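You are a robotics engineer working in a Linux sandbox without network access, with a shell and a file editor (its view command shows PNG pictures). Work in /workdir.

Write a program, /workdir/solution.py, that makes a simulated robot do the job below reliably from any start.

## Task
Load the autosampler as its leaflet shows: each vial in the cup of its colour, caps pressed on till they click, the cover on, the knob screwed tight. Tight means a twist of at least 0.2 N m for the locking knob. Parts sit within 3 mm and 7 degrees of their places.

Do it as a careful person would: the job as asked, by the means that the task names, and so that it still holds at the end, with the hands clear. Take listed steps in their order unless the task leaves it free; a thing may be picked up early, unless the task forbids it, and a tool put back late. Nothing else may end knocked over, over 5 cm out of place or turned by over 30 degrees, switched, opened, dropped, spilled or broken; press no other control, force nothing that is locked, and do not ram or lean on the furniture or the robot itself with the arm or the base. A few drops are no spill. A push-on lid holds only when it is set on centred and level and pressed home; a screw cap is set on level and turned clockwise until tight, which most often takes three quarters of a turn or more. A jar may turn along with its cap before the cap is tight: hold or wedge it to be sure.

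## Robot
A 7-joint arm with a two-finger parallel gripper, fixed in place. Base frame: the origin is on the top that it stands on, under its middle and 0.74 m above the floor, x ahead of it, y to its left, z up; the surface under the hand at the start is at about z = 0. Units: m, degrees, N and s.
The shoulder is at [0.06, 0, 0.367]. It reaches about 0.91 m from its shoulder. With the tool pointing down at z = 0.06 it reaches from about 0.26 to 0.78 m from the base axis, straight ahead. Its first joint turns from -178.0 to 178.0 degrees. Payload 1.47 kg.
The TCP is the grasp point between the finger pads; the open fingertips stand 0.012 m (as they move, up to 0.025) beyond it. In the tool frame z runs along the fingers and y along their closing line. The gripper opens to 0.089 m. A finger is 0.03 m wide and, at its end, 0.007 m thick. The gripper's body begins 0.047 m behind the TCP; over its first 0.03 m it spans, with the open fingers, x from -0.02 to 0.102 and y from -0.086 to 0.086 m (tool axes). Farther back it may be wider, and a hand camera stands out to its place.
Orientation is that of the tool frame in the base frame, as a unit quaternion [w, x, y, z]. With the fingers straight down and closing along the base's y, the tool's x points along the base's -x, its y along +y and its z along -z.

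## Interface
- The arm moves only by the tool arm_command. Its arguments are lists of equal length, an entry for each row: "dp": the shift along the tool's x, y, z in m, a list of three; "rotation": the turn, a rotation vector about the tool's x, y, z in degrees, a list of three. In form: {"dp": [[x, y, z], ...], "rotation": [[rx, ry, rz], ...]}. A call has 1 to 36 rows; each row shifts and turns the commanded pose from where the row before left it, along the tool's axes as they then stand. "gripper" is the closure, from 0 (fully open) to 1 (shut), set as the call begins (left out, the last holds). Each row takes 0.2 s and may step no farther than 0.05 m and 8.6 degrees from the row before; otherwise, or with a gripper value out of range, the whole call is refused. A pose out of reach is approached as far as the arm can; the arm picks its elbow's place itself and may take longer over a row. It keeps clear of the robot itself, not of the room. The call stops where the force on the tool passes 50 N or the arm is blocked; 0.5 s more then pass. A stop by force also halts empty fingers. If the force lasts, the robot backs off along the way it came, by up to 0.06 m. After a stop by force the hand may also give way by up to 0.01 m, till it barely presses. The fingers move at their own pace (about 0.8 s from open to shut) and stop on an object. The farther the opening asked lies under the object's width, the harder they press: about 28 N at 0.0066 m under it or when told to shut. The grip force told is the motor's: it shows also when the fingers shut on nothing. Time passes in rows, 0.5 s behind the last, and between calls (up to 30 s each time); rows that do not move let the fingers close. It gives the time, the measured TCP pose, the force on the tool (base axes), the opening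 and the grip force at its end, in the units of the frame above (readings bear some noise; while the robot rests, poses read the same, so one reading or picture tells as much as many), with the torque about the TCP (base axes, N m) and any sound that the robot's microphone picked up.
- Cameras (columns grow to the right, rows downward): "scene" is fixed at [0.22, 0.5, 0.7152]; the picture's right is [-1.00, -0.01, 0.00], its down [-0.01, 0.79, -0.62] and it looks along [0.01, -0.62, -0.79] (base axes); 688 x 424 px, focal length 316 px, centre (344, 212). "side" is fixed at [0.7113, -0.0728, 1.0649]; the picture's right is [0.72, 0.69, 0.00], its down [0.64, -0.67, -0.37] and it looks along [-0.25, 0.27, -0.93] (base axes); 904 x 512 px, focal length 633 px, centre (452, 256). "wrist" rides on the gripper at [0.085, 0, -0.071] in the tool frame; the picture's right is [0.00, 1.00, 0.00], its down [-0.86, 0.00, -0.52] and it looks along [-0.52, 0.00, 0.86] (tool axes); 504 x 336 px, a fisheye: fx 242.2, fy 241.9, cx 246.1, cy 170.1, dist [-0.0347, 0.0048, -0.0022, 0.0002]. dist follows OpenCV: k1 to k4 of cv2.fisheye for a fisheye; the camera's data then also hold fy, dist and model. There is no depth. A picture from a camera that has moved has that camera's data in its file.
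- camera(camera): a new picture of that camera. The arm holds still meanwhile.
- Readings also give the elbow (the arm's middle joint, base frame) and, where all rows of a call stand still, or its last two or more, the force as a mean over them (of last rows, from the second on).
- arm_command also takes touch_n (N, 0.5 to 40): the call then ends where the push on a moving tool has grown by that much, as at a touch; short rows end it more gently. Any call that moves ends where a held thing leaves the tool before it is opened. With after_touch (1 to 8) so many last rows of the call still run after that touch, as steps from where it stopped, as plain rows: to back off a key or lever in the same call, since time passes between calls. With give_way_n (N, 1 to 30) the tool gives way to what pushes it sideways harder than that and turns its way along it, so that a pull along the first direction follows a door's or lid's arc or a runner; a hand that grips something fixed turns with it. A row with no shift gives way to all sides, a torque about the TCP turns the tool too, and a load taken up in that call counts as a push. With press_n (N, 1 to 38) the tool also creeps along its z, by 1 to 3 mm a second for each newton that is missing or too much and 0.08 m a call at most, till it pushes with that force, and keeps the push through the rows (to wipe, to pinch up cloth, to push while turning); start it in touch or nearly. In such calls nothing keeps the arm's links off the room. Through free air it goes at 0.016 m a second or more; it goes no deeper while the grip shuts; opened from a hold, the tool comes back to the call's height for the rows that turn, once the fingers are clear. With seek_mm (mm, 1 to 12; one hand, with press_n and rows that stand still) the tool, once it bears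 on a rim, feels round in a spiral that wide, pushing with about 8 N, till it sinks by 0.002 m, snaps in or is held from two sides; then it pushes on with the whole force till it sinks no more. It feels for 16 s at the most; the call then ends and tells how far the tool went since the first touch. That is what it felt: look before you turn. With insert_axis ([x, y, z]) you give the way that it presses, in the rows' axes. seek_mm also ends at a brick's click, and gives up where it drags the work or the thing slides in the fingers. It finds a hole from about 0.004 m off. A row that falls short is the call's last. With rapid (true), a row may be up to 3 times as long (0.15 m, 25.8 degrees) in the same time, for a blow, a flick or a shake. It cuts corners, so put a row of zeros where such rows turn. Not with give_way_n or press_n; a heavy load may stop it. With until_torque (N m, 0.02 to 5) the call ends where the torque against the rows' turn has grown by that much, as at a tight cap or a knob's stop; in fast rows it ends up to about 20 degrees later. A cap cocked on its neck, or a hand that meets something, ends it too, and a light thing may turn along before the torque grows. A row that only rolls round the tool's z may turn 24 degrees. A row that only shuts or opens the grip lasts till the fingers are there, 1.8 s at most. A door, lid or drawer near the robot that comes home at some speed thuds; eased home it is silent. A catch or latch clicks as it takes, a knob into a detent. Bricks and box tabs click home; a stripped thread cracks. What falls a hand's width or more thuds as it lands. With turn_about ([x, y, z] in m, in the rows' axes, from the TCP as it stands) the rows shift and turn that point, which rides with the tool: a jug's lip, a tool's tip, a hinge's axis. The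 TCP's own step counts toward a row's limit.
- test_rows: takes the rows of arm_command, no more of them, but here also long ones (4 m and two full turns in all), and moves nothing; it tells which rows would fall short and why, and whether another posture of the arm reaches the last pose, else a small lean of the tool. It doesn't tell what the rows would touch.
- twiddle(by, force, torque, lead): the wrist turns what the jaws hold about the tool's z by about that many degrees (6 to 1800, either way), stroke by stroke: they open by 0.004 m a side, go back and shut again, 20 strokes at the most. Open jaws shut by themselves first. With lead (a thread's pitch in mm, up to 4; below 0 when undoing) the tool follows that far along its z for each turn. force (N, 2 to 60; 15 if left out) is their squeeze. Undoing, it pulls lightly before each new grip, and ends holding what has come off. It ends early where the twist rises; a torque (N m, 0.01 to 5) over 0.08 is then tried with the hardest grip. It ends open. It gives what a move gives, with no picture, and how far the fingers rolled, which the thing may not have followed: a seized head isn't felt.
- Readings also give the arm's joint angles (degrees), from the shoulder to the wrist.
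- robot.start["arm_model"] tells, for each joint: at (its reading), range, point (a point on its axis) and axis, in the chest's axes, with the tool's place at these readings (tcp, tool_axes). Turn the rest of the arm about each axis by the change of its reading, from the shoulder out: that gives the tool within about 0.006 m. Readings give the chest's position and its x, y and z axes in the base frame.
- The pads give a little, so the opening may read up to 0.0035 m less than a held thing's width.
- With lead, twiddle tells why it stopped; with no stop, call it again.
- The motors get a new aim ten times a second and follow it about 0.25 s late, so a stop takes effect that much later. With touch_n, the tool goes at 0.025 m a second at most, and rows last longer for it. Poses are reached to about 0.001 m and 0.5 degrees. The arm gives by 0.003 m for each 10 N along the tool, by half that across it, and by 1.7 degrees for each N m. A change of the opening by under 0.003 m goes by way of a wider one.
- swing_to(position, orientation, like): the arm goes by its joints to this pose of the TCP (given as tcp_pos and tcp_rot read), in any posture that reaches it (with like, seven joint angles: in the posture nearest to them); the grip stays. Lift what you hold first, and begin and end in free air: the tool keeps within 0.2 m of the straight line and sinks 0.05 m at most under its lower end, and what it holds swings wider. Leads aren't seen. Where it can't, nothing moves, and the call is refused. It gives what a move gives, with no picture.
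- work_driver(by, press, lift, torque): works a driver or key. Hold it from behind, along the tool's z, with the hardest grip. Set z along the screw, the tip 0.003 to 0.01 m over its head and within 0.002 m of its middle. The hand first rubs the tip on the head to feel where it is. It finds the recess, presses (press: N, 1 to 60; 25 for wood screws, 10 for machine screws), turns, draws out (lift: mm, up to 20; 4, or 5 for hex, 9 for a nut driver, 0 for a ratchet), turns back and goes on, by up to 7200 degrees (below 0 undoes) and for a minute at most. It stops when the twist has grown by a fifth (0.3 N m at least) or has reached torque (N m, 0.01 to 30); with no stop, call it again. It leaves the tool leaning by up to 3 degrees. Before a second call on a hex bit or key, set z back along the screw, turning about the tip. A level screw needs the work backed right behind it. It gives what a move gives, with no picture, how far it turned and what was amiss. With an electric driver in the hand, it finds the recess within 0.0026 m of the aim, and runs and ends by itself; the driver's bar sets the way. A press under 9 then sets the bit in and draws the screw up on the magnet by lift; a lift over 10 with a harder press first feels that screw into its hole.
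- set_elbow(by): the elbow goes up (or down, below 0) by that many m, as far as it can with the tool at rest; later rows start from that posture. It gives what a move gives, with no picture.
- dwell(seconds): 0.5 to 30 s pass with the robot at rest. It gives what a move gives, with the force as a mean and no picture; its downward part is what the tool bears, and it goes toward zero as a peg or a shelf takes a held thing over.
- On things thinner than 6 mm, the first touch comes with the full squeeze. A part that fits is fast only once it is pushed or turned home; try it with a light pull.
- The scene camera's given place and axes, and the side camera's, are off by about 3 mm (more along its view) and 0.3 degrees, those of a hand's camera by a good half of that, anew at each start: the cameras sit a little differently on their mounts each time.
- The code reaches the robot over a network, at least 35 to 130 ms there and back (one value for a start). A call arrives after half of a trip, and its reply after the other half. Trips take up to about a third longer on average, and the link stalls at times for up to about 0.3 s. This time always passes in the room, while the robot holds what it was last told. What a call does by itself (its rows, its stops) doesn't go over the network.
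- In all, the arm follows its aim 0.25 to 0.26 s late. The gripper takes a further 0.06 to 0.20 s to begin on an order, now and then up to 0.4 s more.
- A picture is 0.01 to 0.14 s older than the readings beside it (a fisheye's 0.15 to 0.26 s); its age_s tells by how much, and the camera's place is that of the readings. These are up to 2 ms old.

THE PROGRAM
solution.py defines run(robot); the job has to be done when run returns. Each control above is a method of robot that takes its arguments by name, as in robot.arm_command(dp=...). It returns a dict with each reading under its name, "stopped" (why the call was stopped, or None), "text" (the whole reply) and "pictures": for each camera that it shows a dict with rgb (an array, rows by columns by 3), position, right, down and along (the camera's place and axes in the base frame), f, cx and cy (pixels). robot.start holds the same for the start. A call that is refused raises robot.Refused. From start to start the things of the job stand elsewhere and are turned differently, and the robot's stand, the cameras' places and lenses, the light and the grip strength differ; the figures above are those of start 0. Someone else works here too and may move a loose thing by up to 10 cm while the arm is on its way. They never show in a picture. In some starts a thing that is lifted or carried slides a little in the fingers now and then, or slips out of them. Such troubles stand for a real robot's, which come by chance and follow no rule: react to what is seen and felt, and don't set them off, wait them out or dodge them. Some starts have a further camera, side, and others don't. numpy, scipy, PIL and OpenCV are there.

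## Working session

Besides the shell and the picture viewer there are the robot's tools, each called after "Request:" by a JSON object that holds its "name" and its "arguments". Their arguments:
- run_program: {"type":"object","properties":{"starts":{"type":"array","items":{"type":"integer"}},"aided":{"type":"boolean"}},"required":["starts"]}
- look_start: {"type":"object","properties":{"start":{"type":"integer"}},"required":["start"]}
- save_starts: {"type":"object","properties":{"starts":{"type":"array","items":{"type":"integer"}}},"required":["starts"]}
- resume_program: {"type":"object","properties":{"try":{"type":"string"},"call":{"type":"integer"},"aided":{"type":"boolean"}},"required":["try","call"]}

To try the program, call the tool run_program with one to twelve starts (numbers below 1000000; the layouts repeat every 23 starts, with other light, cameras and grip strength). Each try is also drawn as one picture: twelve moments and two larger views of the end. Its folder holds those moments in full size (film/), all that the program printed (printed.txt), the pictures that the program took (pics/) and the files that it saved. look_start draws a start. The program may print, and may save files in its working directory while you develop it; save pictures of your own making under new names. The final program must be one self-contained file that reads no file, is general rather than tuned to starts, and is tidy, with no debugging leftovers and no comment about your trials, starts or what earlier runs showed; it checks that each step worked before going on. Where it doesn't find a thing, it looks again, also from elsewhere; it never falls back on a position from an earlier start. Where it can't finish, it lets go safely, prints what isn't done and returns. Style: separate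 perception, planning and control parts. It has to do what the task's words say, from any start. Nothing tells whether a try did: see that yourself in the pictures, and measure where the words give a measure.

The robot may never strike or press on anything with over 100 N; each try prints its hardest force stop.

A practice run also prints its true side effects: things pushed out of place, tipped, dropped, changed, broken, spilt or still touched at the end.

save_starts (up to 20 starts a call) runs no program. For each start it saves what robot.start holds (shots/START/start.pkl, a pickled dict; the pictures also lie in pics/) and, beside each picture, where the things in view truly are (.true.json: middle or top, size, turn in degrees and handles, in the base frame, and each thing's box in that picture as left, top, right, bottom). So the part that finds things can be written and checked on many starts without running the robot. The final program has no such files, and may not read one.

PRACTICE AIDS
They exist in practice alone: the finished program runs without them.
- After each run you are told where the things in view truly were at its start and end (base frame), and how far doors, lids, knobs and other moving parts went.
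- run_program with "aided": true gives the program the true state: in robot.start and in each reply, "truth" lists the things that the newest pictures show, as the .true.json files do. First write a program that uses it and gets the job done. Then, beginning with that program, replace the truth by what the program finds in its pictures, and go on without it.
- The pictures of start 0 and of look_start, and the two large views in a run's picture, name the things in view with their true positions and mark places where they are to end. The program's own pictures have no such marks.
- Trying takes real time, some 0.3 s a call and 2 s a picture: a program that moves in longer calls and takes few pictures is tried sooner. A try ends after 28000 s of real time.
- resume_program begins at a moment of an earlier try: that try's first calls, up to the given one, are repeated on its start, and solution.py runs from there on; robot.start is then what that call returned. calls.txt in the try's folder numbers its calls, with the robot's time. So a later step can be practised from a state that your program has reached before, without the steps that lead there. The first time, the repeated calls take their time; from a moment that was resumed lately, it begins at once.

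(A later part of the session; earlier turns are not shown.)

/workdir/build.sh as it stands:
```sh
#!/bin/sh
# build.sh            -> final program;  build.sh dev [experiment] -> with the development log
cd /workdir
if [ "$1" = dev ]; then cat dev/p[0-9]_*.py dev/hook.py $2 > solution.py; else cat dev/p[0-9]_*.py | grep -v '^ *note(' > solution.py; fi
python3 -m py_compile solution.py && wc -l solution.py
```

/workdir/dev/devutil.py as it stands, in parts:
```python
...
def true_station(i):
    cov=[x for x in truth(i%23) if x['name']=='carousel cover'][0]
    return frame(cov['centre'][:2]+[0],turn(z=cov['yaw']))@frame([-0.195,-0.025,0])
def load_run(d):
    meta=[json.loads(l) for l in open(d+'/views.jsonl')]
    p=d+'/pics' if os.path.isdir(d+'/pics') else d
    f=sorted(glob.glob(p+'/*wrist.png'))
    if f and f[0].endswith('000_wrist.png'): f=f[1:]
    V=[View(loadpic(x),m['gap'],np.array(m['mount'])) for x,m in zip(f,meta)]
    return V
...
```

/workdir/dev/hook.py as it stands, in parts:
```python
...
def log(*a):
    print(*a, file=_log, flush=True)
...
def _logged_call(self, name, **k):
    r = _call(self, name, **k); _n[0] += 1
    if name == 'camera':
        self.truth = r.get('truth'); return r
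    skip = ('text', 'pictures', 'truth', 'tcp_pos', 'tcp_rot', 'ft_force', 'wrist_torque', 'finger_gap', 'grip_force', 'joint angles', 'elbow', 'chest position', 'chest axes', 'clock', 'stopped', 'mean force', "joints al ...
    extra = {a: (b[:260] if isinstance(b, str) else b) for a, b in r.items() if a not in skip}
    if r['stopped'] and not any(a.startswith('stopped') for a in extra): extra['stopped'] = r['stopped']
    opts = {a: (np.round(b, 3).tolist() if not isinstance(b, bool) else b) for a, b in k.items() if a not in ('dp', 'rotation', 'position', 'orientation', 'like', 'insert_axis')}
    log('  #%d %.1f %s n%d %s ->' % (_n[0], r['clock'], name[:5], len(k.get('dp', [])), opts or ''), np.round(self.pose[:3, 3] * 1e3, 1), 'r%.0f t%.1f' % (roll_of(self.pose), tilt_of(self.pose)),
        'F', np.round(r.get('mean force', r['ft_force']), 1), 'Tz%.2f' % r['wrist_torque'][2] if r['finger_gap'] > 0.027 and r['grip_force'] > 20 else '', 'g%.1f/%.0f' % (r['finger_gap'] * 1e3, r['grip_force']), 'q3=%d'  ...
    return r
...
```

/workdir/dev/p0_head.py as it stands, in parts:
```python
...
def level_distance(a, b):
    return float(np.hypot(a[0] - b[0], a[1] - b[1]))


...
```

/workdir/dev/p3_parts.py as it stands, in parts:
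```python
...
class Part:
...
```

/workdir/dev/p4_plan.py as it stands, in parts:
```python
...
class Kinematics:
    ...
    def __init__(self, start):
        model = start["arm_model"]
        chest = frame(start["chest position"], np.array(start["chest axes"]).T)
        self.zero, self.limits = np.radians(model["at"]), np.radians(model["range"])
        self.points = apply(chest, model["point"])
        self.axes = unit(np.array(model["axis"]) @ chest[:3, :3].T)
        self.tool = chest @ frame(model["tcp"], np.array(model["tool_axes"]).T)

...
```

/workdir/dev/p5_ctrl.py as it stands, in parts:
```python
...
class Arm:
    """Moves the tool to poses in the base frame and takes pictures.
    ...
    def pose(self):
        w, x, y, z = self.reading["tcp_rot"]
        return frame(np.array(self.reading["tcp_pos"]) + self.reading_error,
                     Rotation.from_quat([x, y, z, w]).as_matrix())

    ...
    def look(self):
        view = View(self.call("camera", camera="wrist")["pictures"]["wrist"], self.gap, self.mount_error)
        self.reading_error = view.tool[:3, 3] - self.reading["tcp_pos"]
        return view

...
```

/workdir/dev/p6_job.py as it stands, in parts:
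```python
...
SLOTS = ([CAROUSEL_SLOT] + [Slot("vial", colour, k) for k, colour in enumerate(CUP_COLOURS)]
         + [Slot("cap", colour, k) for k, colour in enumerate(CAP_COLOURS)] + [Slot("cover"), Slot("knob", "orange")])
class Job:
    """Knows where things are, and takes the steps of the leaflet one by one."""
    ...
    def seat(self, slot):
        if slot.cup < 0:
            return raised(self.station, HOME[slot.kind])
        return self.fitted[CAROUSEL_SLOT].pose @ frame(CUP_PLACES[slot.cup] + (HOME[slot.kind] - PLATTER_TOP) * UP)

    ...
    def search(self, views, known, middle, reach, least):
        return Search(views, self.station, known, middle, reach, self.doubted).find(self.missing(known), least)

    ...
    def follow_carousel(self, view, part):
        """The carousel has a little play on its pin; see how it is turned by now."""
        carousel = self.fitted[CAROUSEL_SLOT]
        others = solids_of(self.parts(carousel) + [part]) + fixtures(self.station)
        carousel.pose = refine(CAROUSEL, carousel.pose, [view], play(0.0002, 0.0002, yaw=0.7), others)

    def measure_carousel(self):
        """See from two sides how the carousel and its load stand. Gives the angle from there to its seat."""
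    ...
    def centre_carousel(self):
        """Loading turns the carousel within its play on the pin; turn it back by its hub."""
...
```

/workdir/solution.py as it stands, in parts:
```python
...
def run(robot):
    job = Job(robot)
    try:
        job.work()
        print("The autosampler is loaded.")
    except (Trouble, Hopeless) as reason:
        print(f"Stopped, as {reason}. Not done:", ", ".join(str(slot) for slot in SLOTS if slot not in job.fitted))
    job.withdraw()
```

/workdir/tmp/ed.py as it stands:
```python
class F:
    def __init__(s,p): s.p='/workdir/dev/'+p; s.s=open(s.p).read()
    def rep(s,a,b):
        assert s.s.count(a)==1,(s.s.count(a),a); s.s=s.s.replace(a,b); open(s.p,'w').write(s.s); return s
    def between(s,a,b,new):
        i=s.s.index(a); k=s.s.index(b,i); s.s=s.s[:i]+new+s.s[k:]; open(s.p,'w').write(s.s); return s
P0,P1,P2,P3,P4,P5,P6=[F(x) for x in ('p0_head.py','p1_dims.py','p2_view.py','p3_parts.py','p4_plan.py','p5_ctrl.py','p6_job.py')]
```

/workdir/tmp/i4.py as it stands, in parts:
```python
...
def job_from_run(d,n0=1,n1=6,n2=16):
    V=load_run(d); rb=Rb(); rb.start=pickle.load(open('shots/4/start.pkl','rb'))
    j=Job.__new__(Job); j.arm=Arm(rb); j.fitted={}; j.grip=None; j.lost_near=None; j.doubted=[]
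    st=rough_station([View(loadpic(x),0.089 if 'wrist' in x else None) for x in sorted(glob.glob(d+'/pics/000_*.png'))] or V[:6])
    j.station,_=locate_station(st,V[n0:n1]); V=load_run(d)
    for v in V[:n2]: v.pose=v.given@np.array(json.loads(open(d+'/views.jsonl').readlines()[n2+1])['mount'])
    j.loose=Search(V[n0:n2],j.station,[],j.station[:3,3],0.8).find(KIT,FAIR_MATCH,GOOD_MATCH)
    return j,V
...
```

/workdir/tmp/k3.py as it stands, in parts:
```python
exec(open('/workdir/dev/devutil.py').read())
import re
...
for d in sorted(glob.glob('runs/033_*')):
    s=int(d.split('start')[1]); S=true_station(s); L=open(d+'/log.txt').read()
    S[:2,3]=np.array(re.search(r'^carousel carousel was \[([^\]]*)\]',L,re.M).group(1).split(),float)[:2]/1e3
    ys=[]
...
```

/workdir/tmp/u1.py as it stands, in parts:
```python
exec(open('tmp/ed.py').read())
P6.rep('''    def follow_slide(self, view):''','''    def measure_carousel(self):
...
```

```bash
cd /workdir && cat dev/devutil.py | sed -n 1,50p && cat > tmp/mk15.py <<'EOF'
exec(open('/workdir/dev/devutil.py').read())
import re,sys
st=pickle.load(open('shots/4/start.pkl','rb'))
model={k:np.array(v).tolist() if not isinstance(v,str) else v for k,v in st['arm_model'].items()}
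data={}
for s in (305,306,307,314,308):
    d='runs/033_start%d'%s; L=open(d+'/log.txt').read(); S=true_station(s)
    S[:2,3]=np.array(re.search(r'^carousel carousel was \[([^\]]*)\]',L,re.M).group(1).split(),float)[:2]/1e3
    mount=json.loads(open(d+'/views.jsonl').readlines()[-1])['mount']
    call=int(re.findall(r'#(\d+) picture',L[:L.index('SLOT cover')])[-1])
    print(s,call); data[s]=(S.tolist(),mount)
open('dev/e15.py','w').write('''
# ---- experiment: centre the carousel from a resumed moment
DATA=%r
START=%r
def run(robot):
    global Kinematics
    K=Kinematics; Kinematics=lambda start: K(START)
    job = Job.__new__(Job); job.arm = arm = Arm(robot)
    S,mount=min(DATA.values(),key=lambda d: level_distance(np.array(d[0])[:3,3],arm.pose[:3,3]))
    job.station=np.array(S); arm.mount_error=np.array(mount)
    job.loose, job.fitted, job.doubted, job.grip, job.lost_near = [], {}, [], None, None
    for slot in SLOTS[:17]: job.fitted[slot]=Part(slot.kind,job.seat(slot),colour=slot.colour)
    job.follow_carousel(arm.look(), job.fitted[SLOTS[16]]); job.follow_carousel(arm.look(), job.fitted[SLOTS[16]])
    job.centre_carousel()
    print(job.measure_carousel())
    print(open("log.txt").read())
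'''%(data,{'arm_model':model,'chest position':np.array(st['chest position']).tolist(),'chest axes':np.array(st['chest axes']).tolist()}))
EOF
sh build.sh dev && OMP_NUM_THREADS=1 python3 tmp/mk15.py && sh build.sh dev dev/e15.py
```

```text
import sys,json,glob,pickle,time,os,subprocess
sys.path.insert(0,'/workdir/tmp')
from mont import mont
for _f in sorted(glob.glob('/workdir/dev/p[0-9]_*.py')): exec(compile(open(_f).read(),_f,'exec'))
np.set_printoptions(precision=4,suppress=True,linewidth=170)
def loadpic(path):
    d=json.load(open(path[:-4]+'.json')); d['rgb']=cv2.imread(path)[...,::-1].copy(); return d
def draw(view,items,scale=2,crop=None):
    im=cv2.resize(np.clip(view.rgb,0,255).astype(np.uint8)[...,::-1],None,fx=scale,fy=scale,interpolation=cv2.INTER_CUBIC)
    for it in items:
        s,p=it[:2]
        pts,_,_=outline(s,p,view,held=len(it)>2 and it[2] is True)
        if len(pts)==0: continue
        uv=(view.project(apply(p,pts))+0.5)*scale-0.5
        for u in uv: cv2.circle(im,(int(u[0]*16),int(u[1]*16)),12,(255,0,255),-1,cv2.LINE_AA,4)
        if len(it)>2 and isinstance(it[2],str): cv2.putText(im,it[2],(int(uv[:,0].max()),int(uv[:,1].min())),0,0.45,(0,255,255),1)
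    if crop is not None:
        c=((view.project(np.array(crop[0]))+0.5)*scale).astype(int); h=crop[1]
        im=cv2.copyMakeBorder(im,h,h,h,h,0)[max(c[1],0):max(c[1],0)+2*h,max(c[0],0):max(c[0],0)+2*h]
        if im.shape[:2]!=(2*h,2*h): im=np.zeros((2*h,2*h,3),np.uint8)
    return im
from tr import truth
def true_station(i):
    cov=[x for x in truth(i%23) if x['name']=='carousel cover'][0]
    return frame(cov['centre'][:2]+[0],turn(z=cov['yaw']))@frame([-0.195,-0.025,0])
def load_run(d):
    meta=[json.loads(l) for l in open(d+'/views.jsonl')]
    p=d+'/pics' if os.path.isdir(d+'/pics') else d
    f=sorted(glob.glob(p+'/*wrist.png'))
    if f and f[0].endswith('000_wrist.png'): f=f[1:]
    V=[View(loadpic(x),m['gap'],np.array(m['mount'])) for x,m in zip(f,meta)]
    return V
def start_views(i):
    return [View(loadpic(x),0.089 if 'wrist' in x else None) for x in sorted(glob.glob(f'/workdir/data/s{i}/000_*.png'))]


def _rays(self, pixels):
    flat = (np.asarray(pixels, float) - self.centre) / self.focal
    radial = np.linalg.norm(flat, axis=-1, keepdims=True) + 1e-12
    if self.lens is None:
        angle = np.arctan(radial)
    else:
        angle = radial
        for _ in range(5):
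            angle = radial / self._distort(angle)
    return np.concatenate([flat / radial * np.sin(angle), np.cos(angle)], -1) @ self.pose[:3, :3].T
def _on_plane(self, pixels, height):
    rays = self.rays(pixels)
    return self.eye + rays * (height - self.eye[2]) / np.minimum(rays[..., 2:], -1e-3)
View.rays, View.on_plane = _rays, _on_plane
2017 solution.py
305 330
306 304
307 326
314 325
308 346
2033 solution.py
```

Request:
{"name": "resume_program", "arguments": {"try": "033_start306", "call": 304}}

```text
start 306: the program ran to its end; ended at 683 s after 22 calls; force stops 0; side effects: none; picture: runs/041_start306/film.png
truly, at the start (base frame, m): vial carousel middle [0.705, -0.25, 0.039], turned 180.0 degrees; blank vial middle [0.702, -0.047, 0.032], turned 48.0 degrees; standard vial middle [0.667, 0.037, 0.026], turned 133.0 degrees; autosampler vial middle [0.711, 0.081, 0.026], turned 85.0 degrees; autosampler vial middle [0.387, -0.056, 0.032], turned 117.0 degrees; autosampler vial middle [0.424, 0.04, 0.026], turned 125.0 degrees; autosampler vial middle [0.567, -0.085, 0.032], turned 11.0 degrees; autosampler vial middle [0.771, 0.057, 0.026], turned 85.0 degrees; standard vial middle [0.75, -0.05, 0.032], turned -70.0 degrees; carousel cover middle [0.305, -0.25, 0.015], turned 180.0 degrees; snap cap middle [0.52, -0.077, 0.012], turned -61.0 degrees; snap cap middle [0.099, -0.251, 0.006], turned -136.0 degrees; snap cap middle [0.329, 0.098, 0.006], turned 113.0 degrees; snap cap middle [0.186, -0.271, 0.012], turned -52.0 degrees; snap cap middle [0.458, -0.1, 0.012], turned -124.0 degrees; snap cap middle [0.54, 0.052, 0.006], turned 59.0 degrees
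truly, at the end (base frame, m): vial carousel middle [0.5, -0.225, 0.081], turned 180.0 degrees; blank vial middle [0.501, -0.165, 0.082], turned 26.0 degrees; standard vial middle [0.542, -0.183, 0.082], turned 119.0 degrees; autosampler vial middle [0.44, -0.226, 0.082], turned 47.0 degrees; autosampler vial middle [0.458, -0.268, 0.082], turned 49.0 degrees; autosampler vial middle [0.499, -0.286, 0.082], turned 81.0 degrees; autosampler vial middle [0.543, -0.268, 0.082], turned -13.0 degrees; autosampler vial middle [0.56, -0.225, 0.082], turned 55.0 degrees; standard vial middle [0.457, -0.183, 0.082], turned -86.0 degrees; carousel cover middle [0.305, -0.25, 0.015], turned -180.0 degrees; snap cap middle [0.501, -0.165, 0.106], turned -77.0 degrees; snap cap middle [0.542, -0.183, 0.106], turned -82.0 degrees; snap cap middle [0.56, -0.225, 0.106], turned 69.0 degrees; snap cap middle [0.543, -0.268, 0.106], turned 8.0 degrees; snap cap middle [0.44, -0.226, 0.106], turned 123.0 degrees; snap cap middle [0.499, -0.286, 0.106], turned 14.0 degrees
0.1546824162628824
  #1 picture 1 rerr [ 1.  -0.2 -0. ] pose-aim [ 1.  -0.2 -0. ]
  #2 picture 2 rerr [ 1.  -0.3 -0.1] pose-aim [ 1.  -0.3 -0.1]
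  #3 641.6 arm_c n15  -> [ 511.  -252.2  206.7] r-43 t-20.2 F [0.2 0.  0. ]  g33.5/0 q3=-26 
  #4 picture 3 rerr [ 1.   0.  -0.1] pose-aim [0.3 0.3 0. ]
  #5 646.8 arm_c n22  -> [ 463.7 -238.2  203.6] r48 t9.7 F [0.  0.  0.1]  g33.5/0 q3=-18 
  #6 picture 4 rerr [ 1.3 -0.1  0.1] pose-aim [ 0.2 -0.3  0.2]
carousel carousel was [ 500.8 -225.1   48. ] d [ 0.6 -0.4  0. ] rot [0.  0.  1.6] score 0.59
  #7 648.2 arm_c n1 {'gripper': 0.446} -> [ 464.  -238.3  203.8] r48 t9.7 F [-0.2 -0.2  0. ]  g49.4/0 q3=-18 
  #8 651.6 arm_c n14  -> [ 502.4 -224.6  176.9] r6 t0.1 F [ 0. -0.  0.]  g49.4/0 q3=-21 
  #9 653.5 arm_c n7  -> [ 501.  -224.9  150.9] r6 t0.0 F [-0.   0.1  0.1]  g49.4/0 q3=-20 
  #10 656.7 arm_c n13 {'touch_n': 4.0} -> [ 501.5 -225.4  106. ] r6 t0.0 F [ 0.3 -0.   0. ]  g49.4/0 q3=-18 
  #11 658.3 arm_c n1 {'gripper': 1.0} -> [ 501.6 -225.5  106.1] r6 t-0.0 F [0.4 0.1 0.1] Tz-0.05 g31.1/28 q3=-17 
  #12 659.7 arm_c n4  -> [ 501.1 -225.6  106.1] r5 t-0.2 F [-0.2  0.2  0.4] Tz0.02 g31.1/28 q3=-18 
  #13 660.8 arm_c n1 {'gripper': 0.446} -> [ 501.5 -226.3  106.1] r5 t-0.2 F [-0.2  0.4  0.3]  g49.2/0 q3=-18 
  #14 663.6 arm_c n11  -> [ 501.3 -226.   175.2] r5 t-0.2 F [-0.1  0.1 -0. ]  g49.2/0 q3=-21 
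  #15 667.4 arm_c n16  -> [ 509.5 -251.8  207.1] r-42 t-19.7 F [-0.   0.1 -0.4]  g49.2/0 q3=-27 
  #16 picture 5 rerr [ 0.9 -0.3  0. ] pose-aim [-0.5 -0.1  0. ]
  #17 672.6 arm_c n22  -> [ 464.8 -238.4  204. ] r48 t9.9 F [ 0.1 -0.2 -0.3]  g49.2/0 q3=-18 
  #18 picture 6 rerr [ 1.3 -0.1 -0.1] pose-aim [ 0.5 -0.1  0. ]
carousel carousel was [ 500.8 -225.1   48. ] d [ 0.1 -0.6  0. ] rot [0. 0. 0.] score 0.60
  #19 677.8 arm_c n22  -> [ 509.4 -252.2  206.4] r-43 t-20.1 F [0.2 0.  0.1]  g49.2/0 q3=-27 
  #20 picture 7 rerr [ 1.3 -0.2  0.1] pose-aim [-0.  -0.1  0.1]
  #21 683.0 arm_c n22  -> [ 464.7 -237.2  204.5] r48 t9.6 F [0.1 0.  0.2]  g49.2/0 q3=-19 
  #22 picture 8 rerr [ 1.1  0.1 -0. ] pose-aim [-0.1  0.4  0.1]
carousel carousel was [ 500.8 -225.1   48. ] d [ 0.1 -0.5  0. ] rot [ 0.   0.  -0.2] score 0.64
```

```bash
cd /workdir && cat > tmp/u2.py <<'EOF'
exec(open('tmp/ed.py').read())
P6.rep('''    except (Trouble, Hopeless) as reason:
        print(f"Stopped, as {reason}. Not done:", ", ".join(str(slot) for slot in SLOTS if slot not in job.fitted))
''','''    except Exception as reason:  # whatever it is, the hand still has to be emptied
        print(f"Stopped: {reason}. Not done:", ", ".join(str(slot) for slot in SLOTS if slot not in job.fitted))
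''')
EOF
python3 tmp/u2.py && sh build.sh && awk 'length>120' solution.py; python3 -m pyflakes solution.py 2>&1 | head; sh build.sh dev
```

```text
1971 solution.py
python3.13: No module named pyflakes
2017 solution.py
```

Request:
{"name": "run_program", "arguments": {"starts": [315,316,317,318,319,320,321,322,323,324,325,326]}}

```text
start 315: the program ran to its end; ended at 992 s after 402 calls; force stops 0; side effects: none; picture: runs/042_start315/film.png
truly, at the start (base frame, m): vial carousel middle [0.735, 0.242, 0.039], turned -132.0 degrees; blank vial middle [0.446, 0.192, 0.032], turned 62.0 degrees; standard vial middle [0.459, 0.356, 0.026], turned 111.0 degrees; autosampler vial middle [0.659, 0.329, 0.032], turned 79.0 degrees; autosampler vial middle [0.388, 0.306, 0.026], turned 177.0 degrees; autosampler vial middle [0.509, 0.448, 0.026], turned -141.0 degrees; autosampler vial middle [0.635, 0.298, 0.032], turned 141.0 degrees; autosampler vial middle [0.466, 0.41, 0.026], turned -43.0 degrees; standard vial middle [0.622, 0.505, 0.026], turned 41.0 degrees; carousel cover middle [0.463, -0.032, 0.015], turned -135.0 degrees; snap cap middle [0.311, -0.171, 0.006], turned -11.0 degrees; snap cap middle [0.531, 0.291, 0.012], turned 54.0 degrees; snap cap middle [0.413, 0.266, 0.006], turned 44.0 degrees; snap cap middle [0.302, 0.088, 0.012], turned 7.0 degrees; snap cap middle [0.269, -0.031, 0.012], turned 41.0 degrees; snap cap middle [0.496, 0.22, 0.012], turned 150.0 degrees
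truly, at the end (base frame, m): vial carousel middle [0.584, 0.124, 0.081], turned -135.0 degrees; blank vial middle [0.541, 0.166, 0.082], turned 39.0 degrees; standard vial middle [0.524, 0.124, 0.082], turned 81.0 degrees; autosampler vial middle [0.541, 0.081, 0.082], turned 55.0 degrees; autosampler vial middle [0.584, 0.064, 0.082], turned 94.0 degrees; autosampler vial middle [0.626, 0.081, 0.082], turned -176.0 degrees; autosampler vial middle [0.643, 0.124, 0.082], turned 127.0 degrees; autosampler vial middle [0.627, 0.166, 0.082], turned -73.0 degrees; standard vial middle [0.583, 0.183, 0.082], turned 57.0 degrees; carousel cover middle [0.584, 0.124, 0.123], turned -135.0 degrees; snap cap middle [0.541, 0.166, 0.106], turned 49.0 degrees; snap cap middle [0.524, 0.124, 0.106], turned 54.0 degrees; snap cap middle [0.584, 0.064, 0.106], turned 88.0 degrees; snap cap middle [0.626, 0.081, 0.106], turned 51.0 degrees; snap cap middle [0.627, 0.166, 0.106], turned 40.0 degrees; snap cap middle [0.541, 0.081, 0.106], turned 67.0 degrees
The autosampler is loaded.

start 316: the program ran to its end; ended at 1025 s after 416 calls; force stops 0; side effects: none; picture: runs/042_start316/film.png
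truly, at the start (base frame, m): vial carousel middle [0.746, 0.18, 0.039], turned -135.0 degrees; blank vial middle [0.803, 0.281, 0.032], turned 170.0 degrees; standard vial middle [0.609, 0.199, 0.032], turned 118.0 degrees; autosampler vial middle [0.615, 0.296, 0.032], turned 176.0 degrees; autosampler vial middle [0.45, 0.119, 0.032], turned -41.0 degrees; autosampler vial middle [0.344, 0.175, 0.026], turned 142.0 degrees; autosampler vial middle [0.41, 0.246, 0.026], turned -92.0 degrees; autosampler vial middle [0.76, 0.314, 0.032], turned 69.0 degrees; standard vial middle [0.57, 0.396, 0.026], turned -20.0 degrees; carousel cover middle [0.463, -0.103, 0.015], turned -135.0 degrees; snap cap middle [0.274, -0.171, 0.006], turned -173.0 degrees; snap cap middle [0.378, -0.179, 0.012], turned -61.0 degrees; snap cap middle [0.212, -0.156, 0.006], turned 77.0 degrees; snap cap middle [0.342, 0.035, 0.012], turned 0.0 degrees; snap cap middle [0.381, 0.163, 0.006], turned 141.0 degrees; snap cap middle [0.489, 0.217, 0.012], turned -178.0 degrees
truly, at the end (base frame, m): vial carousel middle [0.584, 0.053, 0.081], turned -136.0 degrees; blank vial middle [0.542, 0.095, 0.082], turned 148.0 degrees; standard vial middle [0.524, 0.054, 0.082], turned 117.0 degrees; autosampler vial middle [0.541, 0.011, 0.082], turned 154.0 degrees; autosampler vial middle [0.584, -0.007, 0.082], turned -87.0 degrees; autosampler vial middle [0.626, 0.01, 0.082], turned 110.0 degrees; autosampler vial middle [0.643, 0.052, 0.082], turned -130.0 degrees; autosampler vial middle [0.627, 0.095, 0.082], turned 45.0 degrees; standard vial middle [0.584, 0.113, 0.082], turned -6.0 degrees; carousel cover middle [0.584, 0.052, 0.123], turned -135.0 degrees; snap cap middle [0.542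, 0.095, 0.106], turned -90.0 degrees; snap cap middle [0.584, 0.113, 0.106], turned -9.0 degrees; snap cap middle [0.627, 0.095, 0.106], turned 129.0 degrees; snap cap middle [0.643, 0.052, 0.106], turned -17.0 degrees; snap cap middle [0.626, 0.01, 0.106], turned -174.0 degrees; snap cap middle [0.584, -0.007, 0.106], turned -133.0 degrees
white cap at cup 1: the fingers did not close on it
The autosampler is loaded.

start 317: the program ran to its end; ended at 986 s after 383 calls; force stops 0; side effects: none; picture: runs/042_start317/film.png
truly, at the start (base frame, m): vial carousel middle [0.746, 0.18, 0.039], turned -135.0 degrees; blank vial middle [0.56, 0.194, 0.032], turned 120.0 degrees; standard vial middle [0.682, 0.369, 0.032], turned -116.0 degrees; autosampler vial middle [0.451, 0.352, 0.026], turned -90.0 degrees; autosampler vial middle [0.59, 0.3, 0.032], turned -73.0 degrees; autosampler vial middle [0.496, 0.218, 0.032], turned 67.0 degrees; autosampler vial middle [0.79, 0.312, 0.032], turned 24.0 degrees; autosampler vial middle [0.56, 0.395, 0.026], turned -87.0 degrees; standard vial middle [0.529, 0.167, 0.032], turned 14.0 degrees; carousel cover middle [0.463, -0.103, 0.015], turned -135.0 degrees; snap cap middle [0.463, 0.172, 0.012], turned 173.0 degrees; snap cap middle [0.419, 0.14, 0.012], turned 17.0 degrees; snap cap middle [0.418, 0.255, 0.006], turned 11.0 degrees; snap cap middle [0.205, -0.121, 0.006], turned 170.0 degrees; snap cap middle [0.46, 0.101, 0.012], turned -9.0 degrees; snap cap middle [0.375, 0.071, 0.012], turned 72.0 degrees
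truly, at the end (base frame, m): vial carousel middle [0.584, 0.053, 0.081], turned -135.0 degrees; blank vial middle [0.541, 0.095, 0.082], turned 102.0 degrees; standard vial middle [0.584, 0.113, 0.082], turned -124.0 degrees; autosampler vial middle [0.541, 0.011, 0.082], turned -128.0 degrees; autosampler vial middle [0.584, -0.006, 0.082], turned -133.0 degrees; autosampler vial middle [0.626, 0.011, 0.082], turned 36.0 degrees; autosampler vial middle [0.644, 0.053, 0.082], turned -14.0 degrees; autosampler vial middle [0.626, 0.096, 0.082], turned -117.0 degrees; standard vial middle [0.523, 0.053, 0.082], turned -37.0 degrees; carousel cover middle [0.584, 0.053, 0.123], turned -135.0 degrees; snap cap middle [0.541, 0.095, 0.106], turned -129.0 degrees; snap cap middle [0.523, 0.053, 0.106], turned 56.0 degrees; snap cap middle [0.644, 0.053, 0.106], turned -33.0 degrees; snap cap middle [0.626, 0.096, 0.106], turned -145.0 degrees; snap cap middle [0.541, 0.011, 0.106], turned -136.0 degrees; snap cap middle [0.626, 0.011, 0.106], turned 57.0 degrees
The autosampler is loaded.

start 318: the program ran to its end; ended at 979 s after 381 calls; force stops 0; side effects: none; picture: runs/042_start318/film.png
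truly, at the start (base frame, m): vial carousel middle [0.675, 0.109, 0.039], turned -135.0 degrees; blank vial middle [0.509, 0.322, 0.026], turned 48.0 degrees; standard vial middle [0.64, 0.23, 0.032], turned 31.0 degrees; autosampler vial middle [0.372, 0.254, 0.026], turned 117.0 degrees; autosampler vial middle [0.431, 0.128, 0.032], turned 74.0 degrees; autosampler vial middle [0.419, 0.209, 0.026], turned 138.0 degrees; autosampler vial middle [0.607, 0.293, 0.032], turned -16.0 degrees; autosampler vial middle [0.467, 0.105, 0.032], turned -46.0 degrees; standard vial middle [0.498, 0.188, 0.032], turned 54.0 degrees; carousel cover middle [0.392, -0.173, 0.015], turned -135.0 degrees; snap cap middle [0.309, -0.104, 0.012], turned -9.0 degrees; snap cap middle [0.385, 0.098, 0.012], turned 54.0 degrees; snap cap middle [0.348, 0.174, 0.006], turned -107.0 degrees; snap cap middle [0.098, -0.187, 0.006], turned 1.0 degrees; snap cap middle [0.344, 0.001, 0.012], turned -50.0 degrees; snap cap middle [0.376, 0.037, 0.012], turned -67.0 degrees
truly, at the end (base frame, m): vial carousel middle [0.513, -0.018, 0.081], turned -135.0 degrees; blank vial middle [0.471, 0.024, 0.082], turned 12.0 degrees; standard vial middle [0.513, 0.042, 0.082], turned 61.0 degrees; autosampler vial middle [0.471, -0.06, 0.082], turned 87.0 degrees; autosampler vial middle [0.514, -0.077, 0.082], turned 45.0 degrees; autosampler vial middle [0.556, -0.06, 0.082], turned 101.0 degrees; autosampler vial middle [0.573, -0.018, 0.082], turned -53.0 degrees; autosampler vial middle [0.556, 0.025, 0.082], turned -83.0 degrees; standard vial middle [0.454, -0.018, 0.082], turned 25.0 degrees; carousel cover middle [0.513, -0.018, 0.123], turned -135.0 degrees; snap cap middle [0.471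, 0.024, 0.106], turned 14.0 degrees; snap cap middle [0.454, -0.018, 0.106], turned -82.0 degrees; snap cap middle [0.556, -0.06, 0.106], turned -145.0 degrees; snap cap middle [0.556, 0.025, 0.106], turned 85.0 degrees; snap cap middle [0.514, -0.077, 0.106], turned -86.0 degrees; snap cap middle [0.471, -0.06, 0.106], turned -81.0 degrees
The autosampler is loaded.

start 319: the program ran to its end; ended at 946 s after 388 calls; force stops 0; side effects: none; picture: runs/042_start319/film.png
truly, at the start (base frame, m): vial carousel middle [0.655, -0.4, 0.039], turned 180.0 degrees; blank vial middle [0.396, -0.242, 0.032], turned -116.0 degrees; standard vial middle [0.671, -0.065, 0.026], turned -86.0 degrees; autosampler vial middle [0.537, -0.202, 0.032], turned -172.0 degrees; autosampler vial middle [0.614, -0.158, 0.026], turned 173.0 degrees; autosampler vial middle [0.745, -0.264, 0.032], turned -104.0 degrees; autosampler vial middle [0.491, -0.137, 0.026], turned -60.0 degrees; autosampler vial middle [0.644, -0.235, 0.032], turned -98.0 degrees; standard vial middle [0.486, -0.237, 0.032], turned -4.0 degrees; carousel cover middle [0.255, -0.4, 0.015], turned -180.0 degrees; snap cap middle [0.341, -0.201, 0.012], turned 130.0 degrees; snap cap middle [0.448, -0.198, 0.012], turned 99.0 degrees; snap cap middle [0.042, -0.236, 0.006], turned -20.0 degrees; snap cap middle [0.4, -0.129, 0.006], turned -85.0 degrees; snap cap middle [0.071, -0.497, 0.006], turned 2.0 degrees; snap cap middle [0.275, -0.064, 0.006], turned 21.0 degrees
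truly, at the end (base frame, m): vial carousel middle [0.45, -0.375, 0.081], turned -180.0 degrees; blank vial middle [0.45, -0.315, 0.082], turned -116.0 degrees; standard vial middle [0.493, -0.333, 0.082], turned -71.0 degrees; autosampler vial middle [0.391, -0.376, 0.082], turned 173.0 degrees; autosampler vial middle [0.408, -0.418, 0.082], turned 112.0 degrees; autosampler vial middle [0.451, -0.436, 0.082], turned -132.0 degrees; autosampler vial middle [0.493, -0.418, 0.082], turned -98.0 degrees; autosampler vial middle [0.511, -0.375, 0.082], turned -114.0 degrees; standard vial middle [0.408, -0.333, 0.082], turned -26.0 degrees; carousel cover middle [0.451, -0.376, 0.123], turned 180.0 degrees; snap cap middle [0.45, -0.315, 0.106], turned 180.0 degrees; snap cap middle [0.408, -0.333, 0.106], turned -40.0 degrees; snap cap middle [0.511, -0.375, 0.106], turned 41.0 degrees; snap cap middle [0.391, -0.376, 0.106], turned -101.0 degrees; snap cap middle [0.493, -0.418, 0.106], turned 32.0 degrees; snap cap middle [0.451, -0.436, 0.106], turned -17.0 degrees
The autosampler is loaded.

start 320: the program ran to its end; ended at 993 s after 407 calls; force stops 0; side effects: none; picture: runs/042_start320/film.png
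truly, at the start (base frame, m): vial carousel middle [0.675, 0.322, 0.039], turned -135.0 degrees; blank vial middle [0.612, 0.416, 0.032], turned 1.0 degrees; standard vial middle [0.462, 0.528, 0.026], turned -83.0 degrees; autosampler vial middle [0.634, 0.498, 0.032], turned -124.0 degrees; autosampler vial middle [0.342, 0.372, 0.026], turned -109.0 degrees; autosampler vial middle [0.434, 0.318, 0.032], turned 46.0 degrees; autosampler vial middle [0.512, 0.365, 0.032], turned 135.0 degrees; autosampler vial middle [0.734, 0.417, 0.032], turned -33.0 degrees; standard vial middle [0.343, 0.258, 0.032], turned 139.0 degrees; carousel cover middle [0.392, 0.039, 0.015], turned -135.0 degrees; snap cap middle [0.409, 0.35, 0.012], turned -88.0 degrees; snap cap middle [0.149, 0.148, 0.006], turned -165.0 degrees; snap cap middle [0.416, 0.466, 0.006], turned -59.0 degrees; snap cap middle [0.385, 0.3, 0.012], turned -129.0 degrees; snap cap middle [0.197, 0.205, 0.006], turned -110.0 degrees; snap cap middle [0.289, 0.192, 0.012], turned 159.0 degrees
truly, at the end (base frame, m): vial carousel middle [0.513, 0.194, 0.081], turned -135.0 degrees; blank vial middle [0.471, 0.237, 0.082], turned -29.0 degrees; standard vial middle [0.513, 0.255, 0.082], turned -106.0 degrees; autosampler vial middle [0.471, 0.153, 0.082], turned -140.0 degrees; autosampler vial middle [0.513, 0.135, 0.082], turned -111.0 degrees; autosampler vial middle [0.556, 0.152, 0.082], turned 24.0 degrees; autosampler vial middle [0.573, 0.194, 0.082], turned 120.0 degrees; autosampler vial middle [0.555, 0.237, 0.082], turned -42.0 degrees; standard vial middle [0.454, 0.194, 0.082], turned 124.0 degrees; carousel cover middle [0.513, 0.195, 0.123], turned -135.0 degrees; snap cap middle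 [0.471, 0.237, 0.106], turned 159.0 degrees; snap cap middle [0.513, 0.255, 0.106], turned -151.0 degrees; snap cap middle [0.573, 0.194, 0.106], turned -81.0 degrees; snap cap middle [0.471, 0.153, 0.106], turned -165.0 degrees; snap cap middle [0.555, 0.237, 0.106], turned 115.0 degrees; snap cap middle [0.513, 0.135, 0.106], turned 137.0 degrees
The autosampler is loaded.

start 321: the program ran to its end; ended at 970 s after 395 calls; force stops 0; side effects: none; picture: runs/042_start321/film.png
truly, at the start (base frame, m): vial carousel middle [0.705, -0.35, 0.039], turned 180.0 degrees; blank vial middle [0.654, -0.176, 0.032], turned 35.0 degrees; standard vial middle [0.752, -0.078, 0.026], turned -79.0 degrees; autosampler vial middle [0.646, -0.221, 0.032], turned -131.0 degrees; autosampler vial middle [0.365, -0.168, 0.032], turned 62.0 degrees; autosampler vial middle [0.257, -0.07, 0.026], turned 16.0 degrees; autosampler vial middle [0.83, -0.303, 0.032], turned -72.0 degrees; autosampler vial middle [0.438, -0.206, 0.032], turned 54.0 degrees; standard vial middle [0.5, -0.058, 0.026], turned 174.0 degrees; carousel cover middle [0.305, -0.35, 0.015], turned 180.0 degrees; snap cap middle [0.518, -0.145, 0.012], turned -133.0 degrees; snap cap middle [0.309, -0.216, 0.012], turned -78.0 degrees; snap cap middle [0.257, 0.017, 0.006], turned 137.0 degrees; snap cap middle [0.388, -0.044, 0.006], turned -118.0 degrees; snap cap middle [0.528, -0.204, 0.012], turned -120.0 degrees; snap cap middle [0.06, -0.254, 0.006], turned -157.0 degrees
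truly, at the end (base frame, m): vial carousel middle [0.501, -0.325, 0.081], turned -180.0 degrees; blank vial middle [0.5, -0.265, 0.082], turned 58.0 degrees; standard vial middle [0.543, -0.282, 0.082], turned -87.0 degrees; autosampler vial middle [0.441, -0.325, 0.082], turned -146.0 degrees; autosampler vial middle [0.458, -0.367, 0.082], turned 9.0 degrees; autosampler vial middle [0.501, -0.385, 0.082], turned -7.0 degrees; autosampler vial middle [0.543, -0.368, 0.082], turned -110.0 degrees; autosampler vial middle [0.561, -0.324, 0.082], turned 99.0 degrees; standard vial middle [0.458, -0.283, 0.082], turned 166.0 degrees; carousel cover middle [0.501, -0.326, 0.123], turned 180.0 degrees; snap cap middle [0.5, -0.265, 0.106], turned -87.0 degrees; snap cap middle [0.458, -0.283, 0.106], turned -99.0 degrees; snap cap middle [0.543, -0.368, 0.106], turned 130.0 degrees; snap cap middle [0.458, -0.367, 0.106], turned -155.0 degrees; snap cap middle [0.441, -0.325, 0.106], turned -7.0 degrees; snap cap middle [0.561, -0.324, 0.106], turned -96.0 degrees
The autosampler is loaded.

start 322: the program ran to its end; ended at 911 s after 361 calls; force stops 0; side effects: none; picture: runs/042_start322/film.png
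truly, at the start (base frame, m): vial carousel middle [0.245, 0.35, 0.039], turned 0.0 degrees; blank vial middle [0.526, 0.092, 0.026], turned -23.0 degrees; standard vial middle [0.372, 0.205, 0.032], turned -40.0 degrees; autosampler vial middle [0.131, 0.327, 0.032], turned -22.0 degrees; autosampler vial middle [0.442, 0.055, 0.026], turned -131.0 degrees; autosampler vial middle [0.335, 0.024, 0.026], turned 71.0 degrees; autosampler vial middle [0.292, 0.094, 0.026], turned 136.0 degrees; autosampler vial middle [0.07, 0.334, 0.026], turned 125.0 degrees; standard vial middle [0.257, 0.193, 0.032], turned -118.0 degrees; carousel cover middle [0.645, 0.35, 0.015], turned 0.0 degrees; snap cap middle [0.633, 0.095, 0.006], turned 106.0 degrees; snap cap middle [0.36, 0.159, 0.012], turned -79.0 degrees; snap cap middle [0.513, 0.199, 0.012], turned 115.0 degrees; snap cap middle [0.585, 0.221, 0.012], turned -174.0 degrees; snap cap middle [0.673, 0.219, 0.012], turned 100.0 degrees; snap cap middle [0.558, 0.178, 0.012], turned -53.0 degrees
truly, at the end (base frame, m): vial carousel middle [0.45, 0.324, 0.081], turned 0.0 degrees; blank vial middle [0.451, 0.265, 0.082], turned 0.0 degrees; standard vial middle [0.494, 0.282, 0.082], turned -85.0 degrees; autosampler vial middle [0.51, 0.325, 0.082], turned -61.0 degrees; autosampler vial middle [0.493, 0.368, 0.082], turned -100.0 degrees; autosampler vial middle [0.45, 0.384, 0.082], turned 117.0 degrees; autosampler vial middle [0.408, 0.366, 0.082], turned 121.0 degrees; autosampler vial middle [0.391, 0.324, 0.082], turned 81.0 degrees; standard vial middle [0.408, 0.282, 0.082], turned -138.0 degrees; carousel cover middle [0.451, 0.325, 0.123], turned 0.0 degrees; snap cap middle [0.451, 0.265, 0.106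], turned 144.0 degrees; snap cap middle [0.494, 0.282, 0.106], turned -49.0 degrees; snap cap middle [0.51, 0.325, 0.106], turned 92.0 degrees; snap cap middle [0.493, 0.368, 0.106], turned -157.0 degrees; snap cap middle [0.408, 0.366, 0.106], turned 123.0 degrees; snap cap middle [0.45, 0.384, 0.106], turned -23.0 degrees
The autosampler is loaded.

start 323: the program ran to its end; ended at 1039 s after 412 calls; force stops 0; side effects: none; picture: runs/042_start323/film.png
truly, at the start (base frame, m): vial carousel middle [0.655, -0.4, 0.039], turned 180.0 degrees; blank vial middle [0.771, -0.328, 0.032], turned -113.0 degrees; standard vial middle [0.517, -0.09, 0.026], turned 89.0 degrees; autosampler vial middle [0.713, -0.202, 0.032], turned -90.0 degrees; autosampler vial middle [0.427, -0.119, 0.026], turned 128.0 degrees; autosampler vial middle [0.669, -0.116, 0.026], turned 106.0 degrees; autosampler vial middle [0.66, -0.291, 0.032], turned -130.0 degrees; autosampler vial middle [0.76, -0.157, 0.026], turned -27.0 degrees; standard vial middle [0.475, -0.118, 0.026], turned 24.0 degrees; carousel cover middle [0.255, -0.4, 0.015], turned -180.0 degrees; snap cap middle [0.159, -0.103, 0.006], turned -90.0 degrees; snap cap middle [0.521, -0.224, 0.012], turned 34.0 degrees; snap cap middle [0.058, -0.215, 0.006], turned -114.0 degrees; snap cap middle [0.363, -0.142, 0.006], turned -31.0 degrees; snap cap middle [0.414, -0.238, 0.012], turned -111.0 degrees; snap cap middle [0.427, -0.055, 0.006], turned -132.0 degrees
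truly, at the end (base frame, m): vial carousel middle [0.45, -0.375, 0.081], turned 180.0 degrees; blank vial middle [0.451, -0.316, 0.082], turned -127.0 degrees; standard vial middle [0.493, -0.333, 0.082], turned 81.0 degrees; autosampler vial middle [0.39, -0.376, 0.082], turned -113.0 degrees; autosampler vial middle [0.408, -0.418, 0.082], turned 68.0 degrees; autosampler vial middle [0.45, -0.435, 0.082], turned 61.0 degrees; autosampler vial middle [0.493, -0.418, 0.082], turned -160.0 degrees; autosampler vial middle [0.511, -0.376, 0.082], turned -48.0 degrees; standard vial middle [0.408, -0.333, 0.082], turned -14.0 degrees; carousel cover middle [0.451, -0.376, 0.123], turned 180.0 degrees; snap cap middle [0.451, -0.316, 0.106], turned -105.0 degrees; snap cap middle [0.408, -0.333, 0.106], turned 4.0 degrees; snap cap middle [0.511, -0.376, 0.106], turned -54.0 degrees; snap cap middle [0.408, -0.418, 0.106], turned -62.0 degrees; snap cap middle [0.39, -0.376, 0.106], turned -118.0 degrees; snap cap middle [0.45, -0.435, 0.106], turned -178.0 degrees
carousel: it is not where it was
The autosampler is loaded.

start 324: the program ran to its end; ended at 1008 s after 407 calls; force stops 0; side effects: none; picture: runs/042_start324/film.png
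truly, at the start (base frame, m): vial carousel middle [0.758, -0.15, 0.039], turned 75.0 degrees; blank vial middle [0.742, 0.046, 0.032], turned 6.0 degrees; standard vial middle [0.646, 0.05, 0.032], turned -77.0 degrees; autosampler vial middle [0.793, 0.028, 0.032], turned -180.0 degrees; autosampler vial middle [0.651, 0.114, 0.026], turned 1.0 degrees; autosampler vial middle [0.476, 0.039, 0.032], turned 141.0 degrees; autosampler vial middle [0.725, 0.193, 0.026], turned 173.0 degrees; autosampler vial middle [0.418, 0.163, 0.026], turned -121.0 degrees; standard vial middle [0.603, 0.133, 0.026], turned -87.0 degrees; carousel cover middle [0.305, -0.15, 0.015], turned 180.0 degrees; snap cap middle [0.408, 0.017, 0.012], turned 16.0 degrees; snap cap middle [0.635, -0.011, 0.012], turned -14.0 degrees; snap cap middle [0.096, -0.249, 0.006], turned -140.0 degrees; snap cap middle [0.194, -0.049, 0.012], turned 150.0 degrees; snap cap middle [0.562, 0.023, 0.012], turned 35.0 degrees; snap cap middle [0.113, -0.172, 0.006], turned 142.0 degrees
truly, at the end (base frame, m): vial carousel middle [0.5, -0.125, 0.081], turned -180.0 degrees; blank vial middle [0.501, -0.065, 0.082], turned -32.0 degrees; standard vial middle [0.458, -0.083, 0.082], turned -99.0 degrees; autosampler vial middle [0.44, -0.125, 0.082], turned 149.0 degrees; autosampler vial middle [0.458, -0.168, 0.082], turned 1.0 degrees; autosampler vial middle [0.5, -0.185, 0.082], turned 104.0 degrees; autosampler vial middle [0.543, -0.168, 0.082], turned 135.0 degrees; autosampler vial middle [0.56, -0.125, 0.082], turned -158.0 degrees; standard vial middle [0.543, -0.083, 0.082], turned -103.0 degrees; carousel cover middle [0.5, -0.124, 0.123], turned 180.0 degrees; snap cap middle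 [0.501, -0.065, 0.106], turned 7.0 degrees; snap cap middle [0.458, -0.083, 0.106], turned -28.0 degrees; snap cap middle [0.56, -0.125, 0.106], turned -72.0 degrees; snap cap middle [0.458, -0.168, 0.106], turned 141.0 degrees; snap cap middle [0.44, -0.125, 0.106], turned 12.0 degrees; snap cap middle [0.543, -0.168, 0.106], turned -166.0 degrees
The autosampler is loaded.

start 325: the program ran to its end; ended at 934 s after 368 calls; force stops 0; side effects: none; picture: runs/042_start325/film.png
truly, at the start (base frame, m): vial carousel middle [0.401, 0.717, 0.039], turned 99.0 degrees; blank vial middle [0.474, 0.601, 0.032], turned 94.0 degrees; standard vial middle [0.075, 0.647, 0.026], turned -46.0 degrees; autosampler vial middle [0.11, 0.447, 0.026], turned 3.0 degrees; autosampler vial middle [0.269, 0.626, 0.032], turned 40.0 degrees; autosampler vial middle [0.429, 0.6, 0.032], turned 5.0 degrees; autosampler vial middle [0.115, 0.523, 0.026], turned 150.0 degrees; autosampler vial middle [0.119, 0.66, 0.026], turned -84.0 degrees; standard vial middle [0.248, 0.681, 0.032], turned -86.0 degrees; carousel cover middle [0.4, 0.255, 0.015], turned -90.0 degrees; snap cap middle [0.105, 0.386, 0.006], turned 22.0 degrees; snap cap middle [0.253, 0.568, 0.012], turned -59.0 degrees; snap cap middle [0.317, 0.151, 0.012], turned 100.0 degrees; snap cap middle [0.084, 0.24, 0.006], turned 156.0 degrees; snap cap middle [0.41, 0.042, 0.006], turned 80.0 degrees; snap cap middle [0.269, 0.324, 0.012], turned -120.0 degrees
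truly, at the end (base frame, m): vial carousel middle [0.375, 0.45, 0.081], turned -91.0 degrees; blank vial middle [0.315, 0.45, 0.082], turned 93.0 degrees; standard vial middle [0.333, 0.493, 0.082], turned -39.0 degrees; autosampler vial middle [0.374, 0.391, 0.082], turned -26.0 degrees; autosampler vial middle [0.417, 0.408, 0.082], turned -20.0 degrees; autosampler vial middle [0.435, 0.449, 0.082], turned -4.0 degrees; autosampler vial middle [0.418, 0.492, 0.082], turned 135.0 degrees; autosampler vial middle [0.376, 0.51, 0.082], turned -75.0 degrees; standard vial middle [0.332, 0.409, 0.082], turned -102.0 degrees; carousel cover middle [0.375, 0.451, 0.123], turned -90.0 degrees; snap cap middle [0.315, 0.45, 0.106], turned -1.0 degrees; snap cap middle [0.333, 0.493, 0.106], turned -74.0 degrees; snap cap middle [0.435, 0.449, 0.106], turned 122.0 degrees; snap cap middle [0.418, 0.492, 0.106], turned 157.0 degrees; snap cap middle [0.376, 0.51, 0.106], turned 126.0 degrees; snap cap middle [0.374, 0.391, 0.106], turned -141.0 degrees
The autosampler is loaded.

start 326: the program ran to its end; ended at 2421 s after 1225 calls; force stops 0; side effects: none; picture: runs/042_start326/film.png
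truly, at the start (base frame, m): vial carousel middle [0.705, -0.35, 0.039], turned 180.0 degrees; blank vial middle [0.554, -0.027, 0.026], turned 45.0 degrees; standard vial middle [0.645, -0.067, 0.026], turned 177.0 degrees; autosampler vial middle [0.516, -0.15, 0.032], turned -44.0 degrees; autosampler vial middle [0.82, -0.27, 0.032], turned 67.0 degrees; autosampler vial middle [0.549, -0.206, 0.032], turned -147.0 degrees; autosampler vial middle [0.776, -0.182, 0.032], turned -97.0 degrees; autosampler vial middle [0.602, -0.166, 0.032], turned -132.0 degrees; standard vial middle [0.703, -0.038, 0.026], turned -44.0 degrees; carousel cover middle [0.305, -0.35, 0.015], turned 180.0 degrees; snap cap middle [0.106, -0.357, 0.006], turned -80.0 degrees; snap cap middle [0.642, -0.184, 0.012], turned 91.0 degrees; snap cap middle [0.188, -0.403, 0.012], turned 46.0 degrees; snap cap middle [0.431, -0.048, 0.006], turned -85.0 degrees; snap cap middle [0.375, -0.083, 0.006], turned 175.0 degrees; snap cap middle [0.377, -0.028, 0.006], turned -147.0 degrees
truly, at the end (base frame, m): vial carousel middle [0.5, -0.325, 0.081], turned 179.0 degrees; blank vial middle [0.556, -0.025, 0.026], turned 33.0 degrees; standard vial middle [0.645, -0.067, 0.026], turned 177.0 degrees; autosampler vial middle [0.516, -0.15, 0.032], turned -44.0 degrees; autosampler vial middle [0.82, -0.27, 0.032], turned 67.0 degrees; autosampler vial middle [0.549, -0.206, 0.032], turned -147.0 degrees; autosampler vial middle [0.776, -0.182, 0.032], turned -97.0 degrees; autosampler vial middle [0.602, -0.166, 0.032], turned -132.0 degrees; standard vial middle [0.703, -0.038, 0.026], turned -44.0 degrees; carousel cover middle [0.305, -0.35, 0.015], turned -180.0 degrees; snap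 cap middle [0.106, -0.357, 0.006], turned -80.0 degrees; snap cap middle [0.642, -0.184, 0.012], turned 92.0 degrees; snap cap middle [0.188, -0.403, 0.012], turned 46.0 degrees; snap cap middle [0.431, -0.048, 0.006], turned -85.0 degrees; snap cap middle [0.375, -0.083, 0.006], turned 175.0 degrees; snap cap middle [0.377, -0.028, 0.006], turned -147.0 degrees
white vial at cup 1: it cannot be brought into a good grip
white vial at cup 1: it cannot be brought into a good grip
white vial at cup 1: it cannot be brought into a good grip
white vial at cup 1: it cannot be brought into a good grip
white vial at cup 1: it cannot be brought into a good grip
white vial at cup 1: it cannot be brought into a good grip
white vial at cup 1: it cannot be brought into a good grip
white vial at cup 1: it cannot be brought into a good grip
white vial at cup 1: it cannot be brought into a good grip
white vial at cup 1: it cannot be brought into a good grip
Stopped: it keeps going wrong. Not done: white vial at cup 1, brown vial at cup 2, yellow vial at cup 3, green vial at cup 4, purple vial at cup 5, orange vial at cup 6, teal vial at cup 7, brown vial at cup 8, white cap at cup 1, red cap at cup 2, blue cap at cup 3, blue cap at cup 4, blue cap at cup 5, blue cap at cup 6, blue cap at cup 7, red cap at cup 8, cover, orange knob
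```

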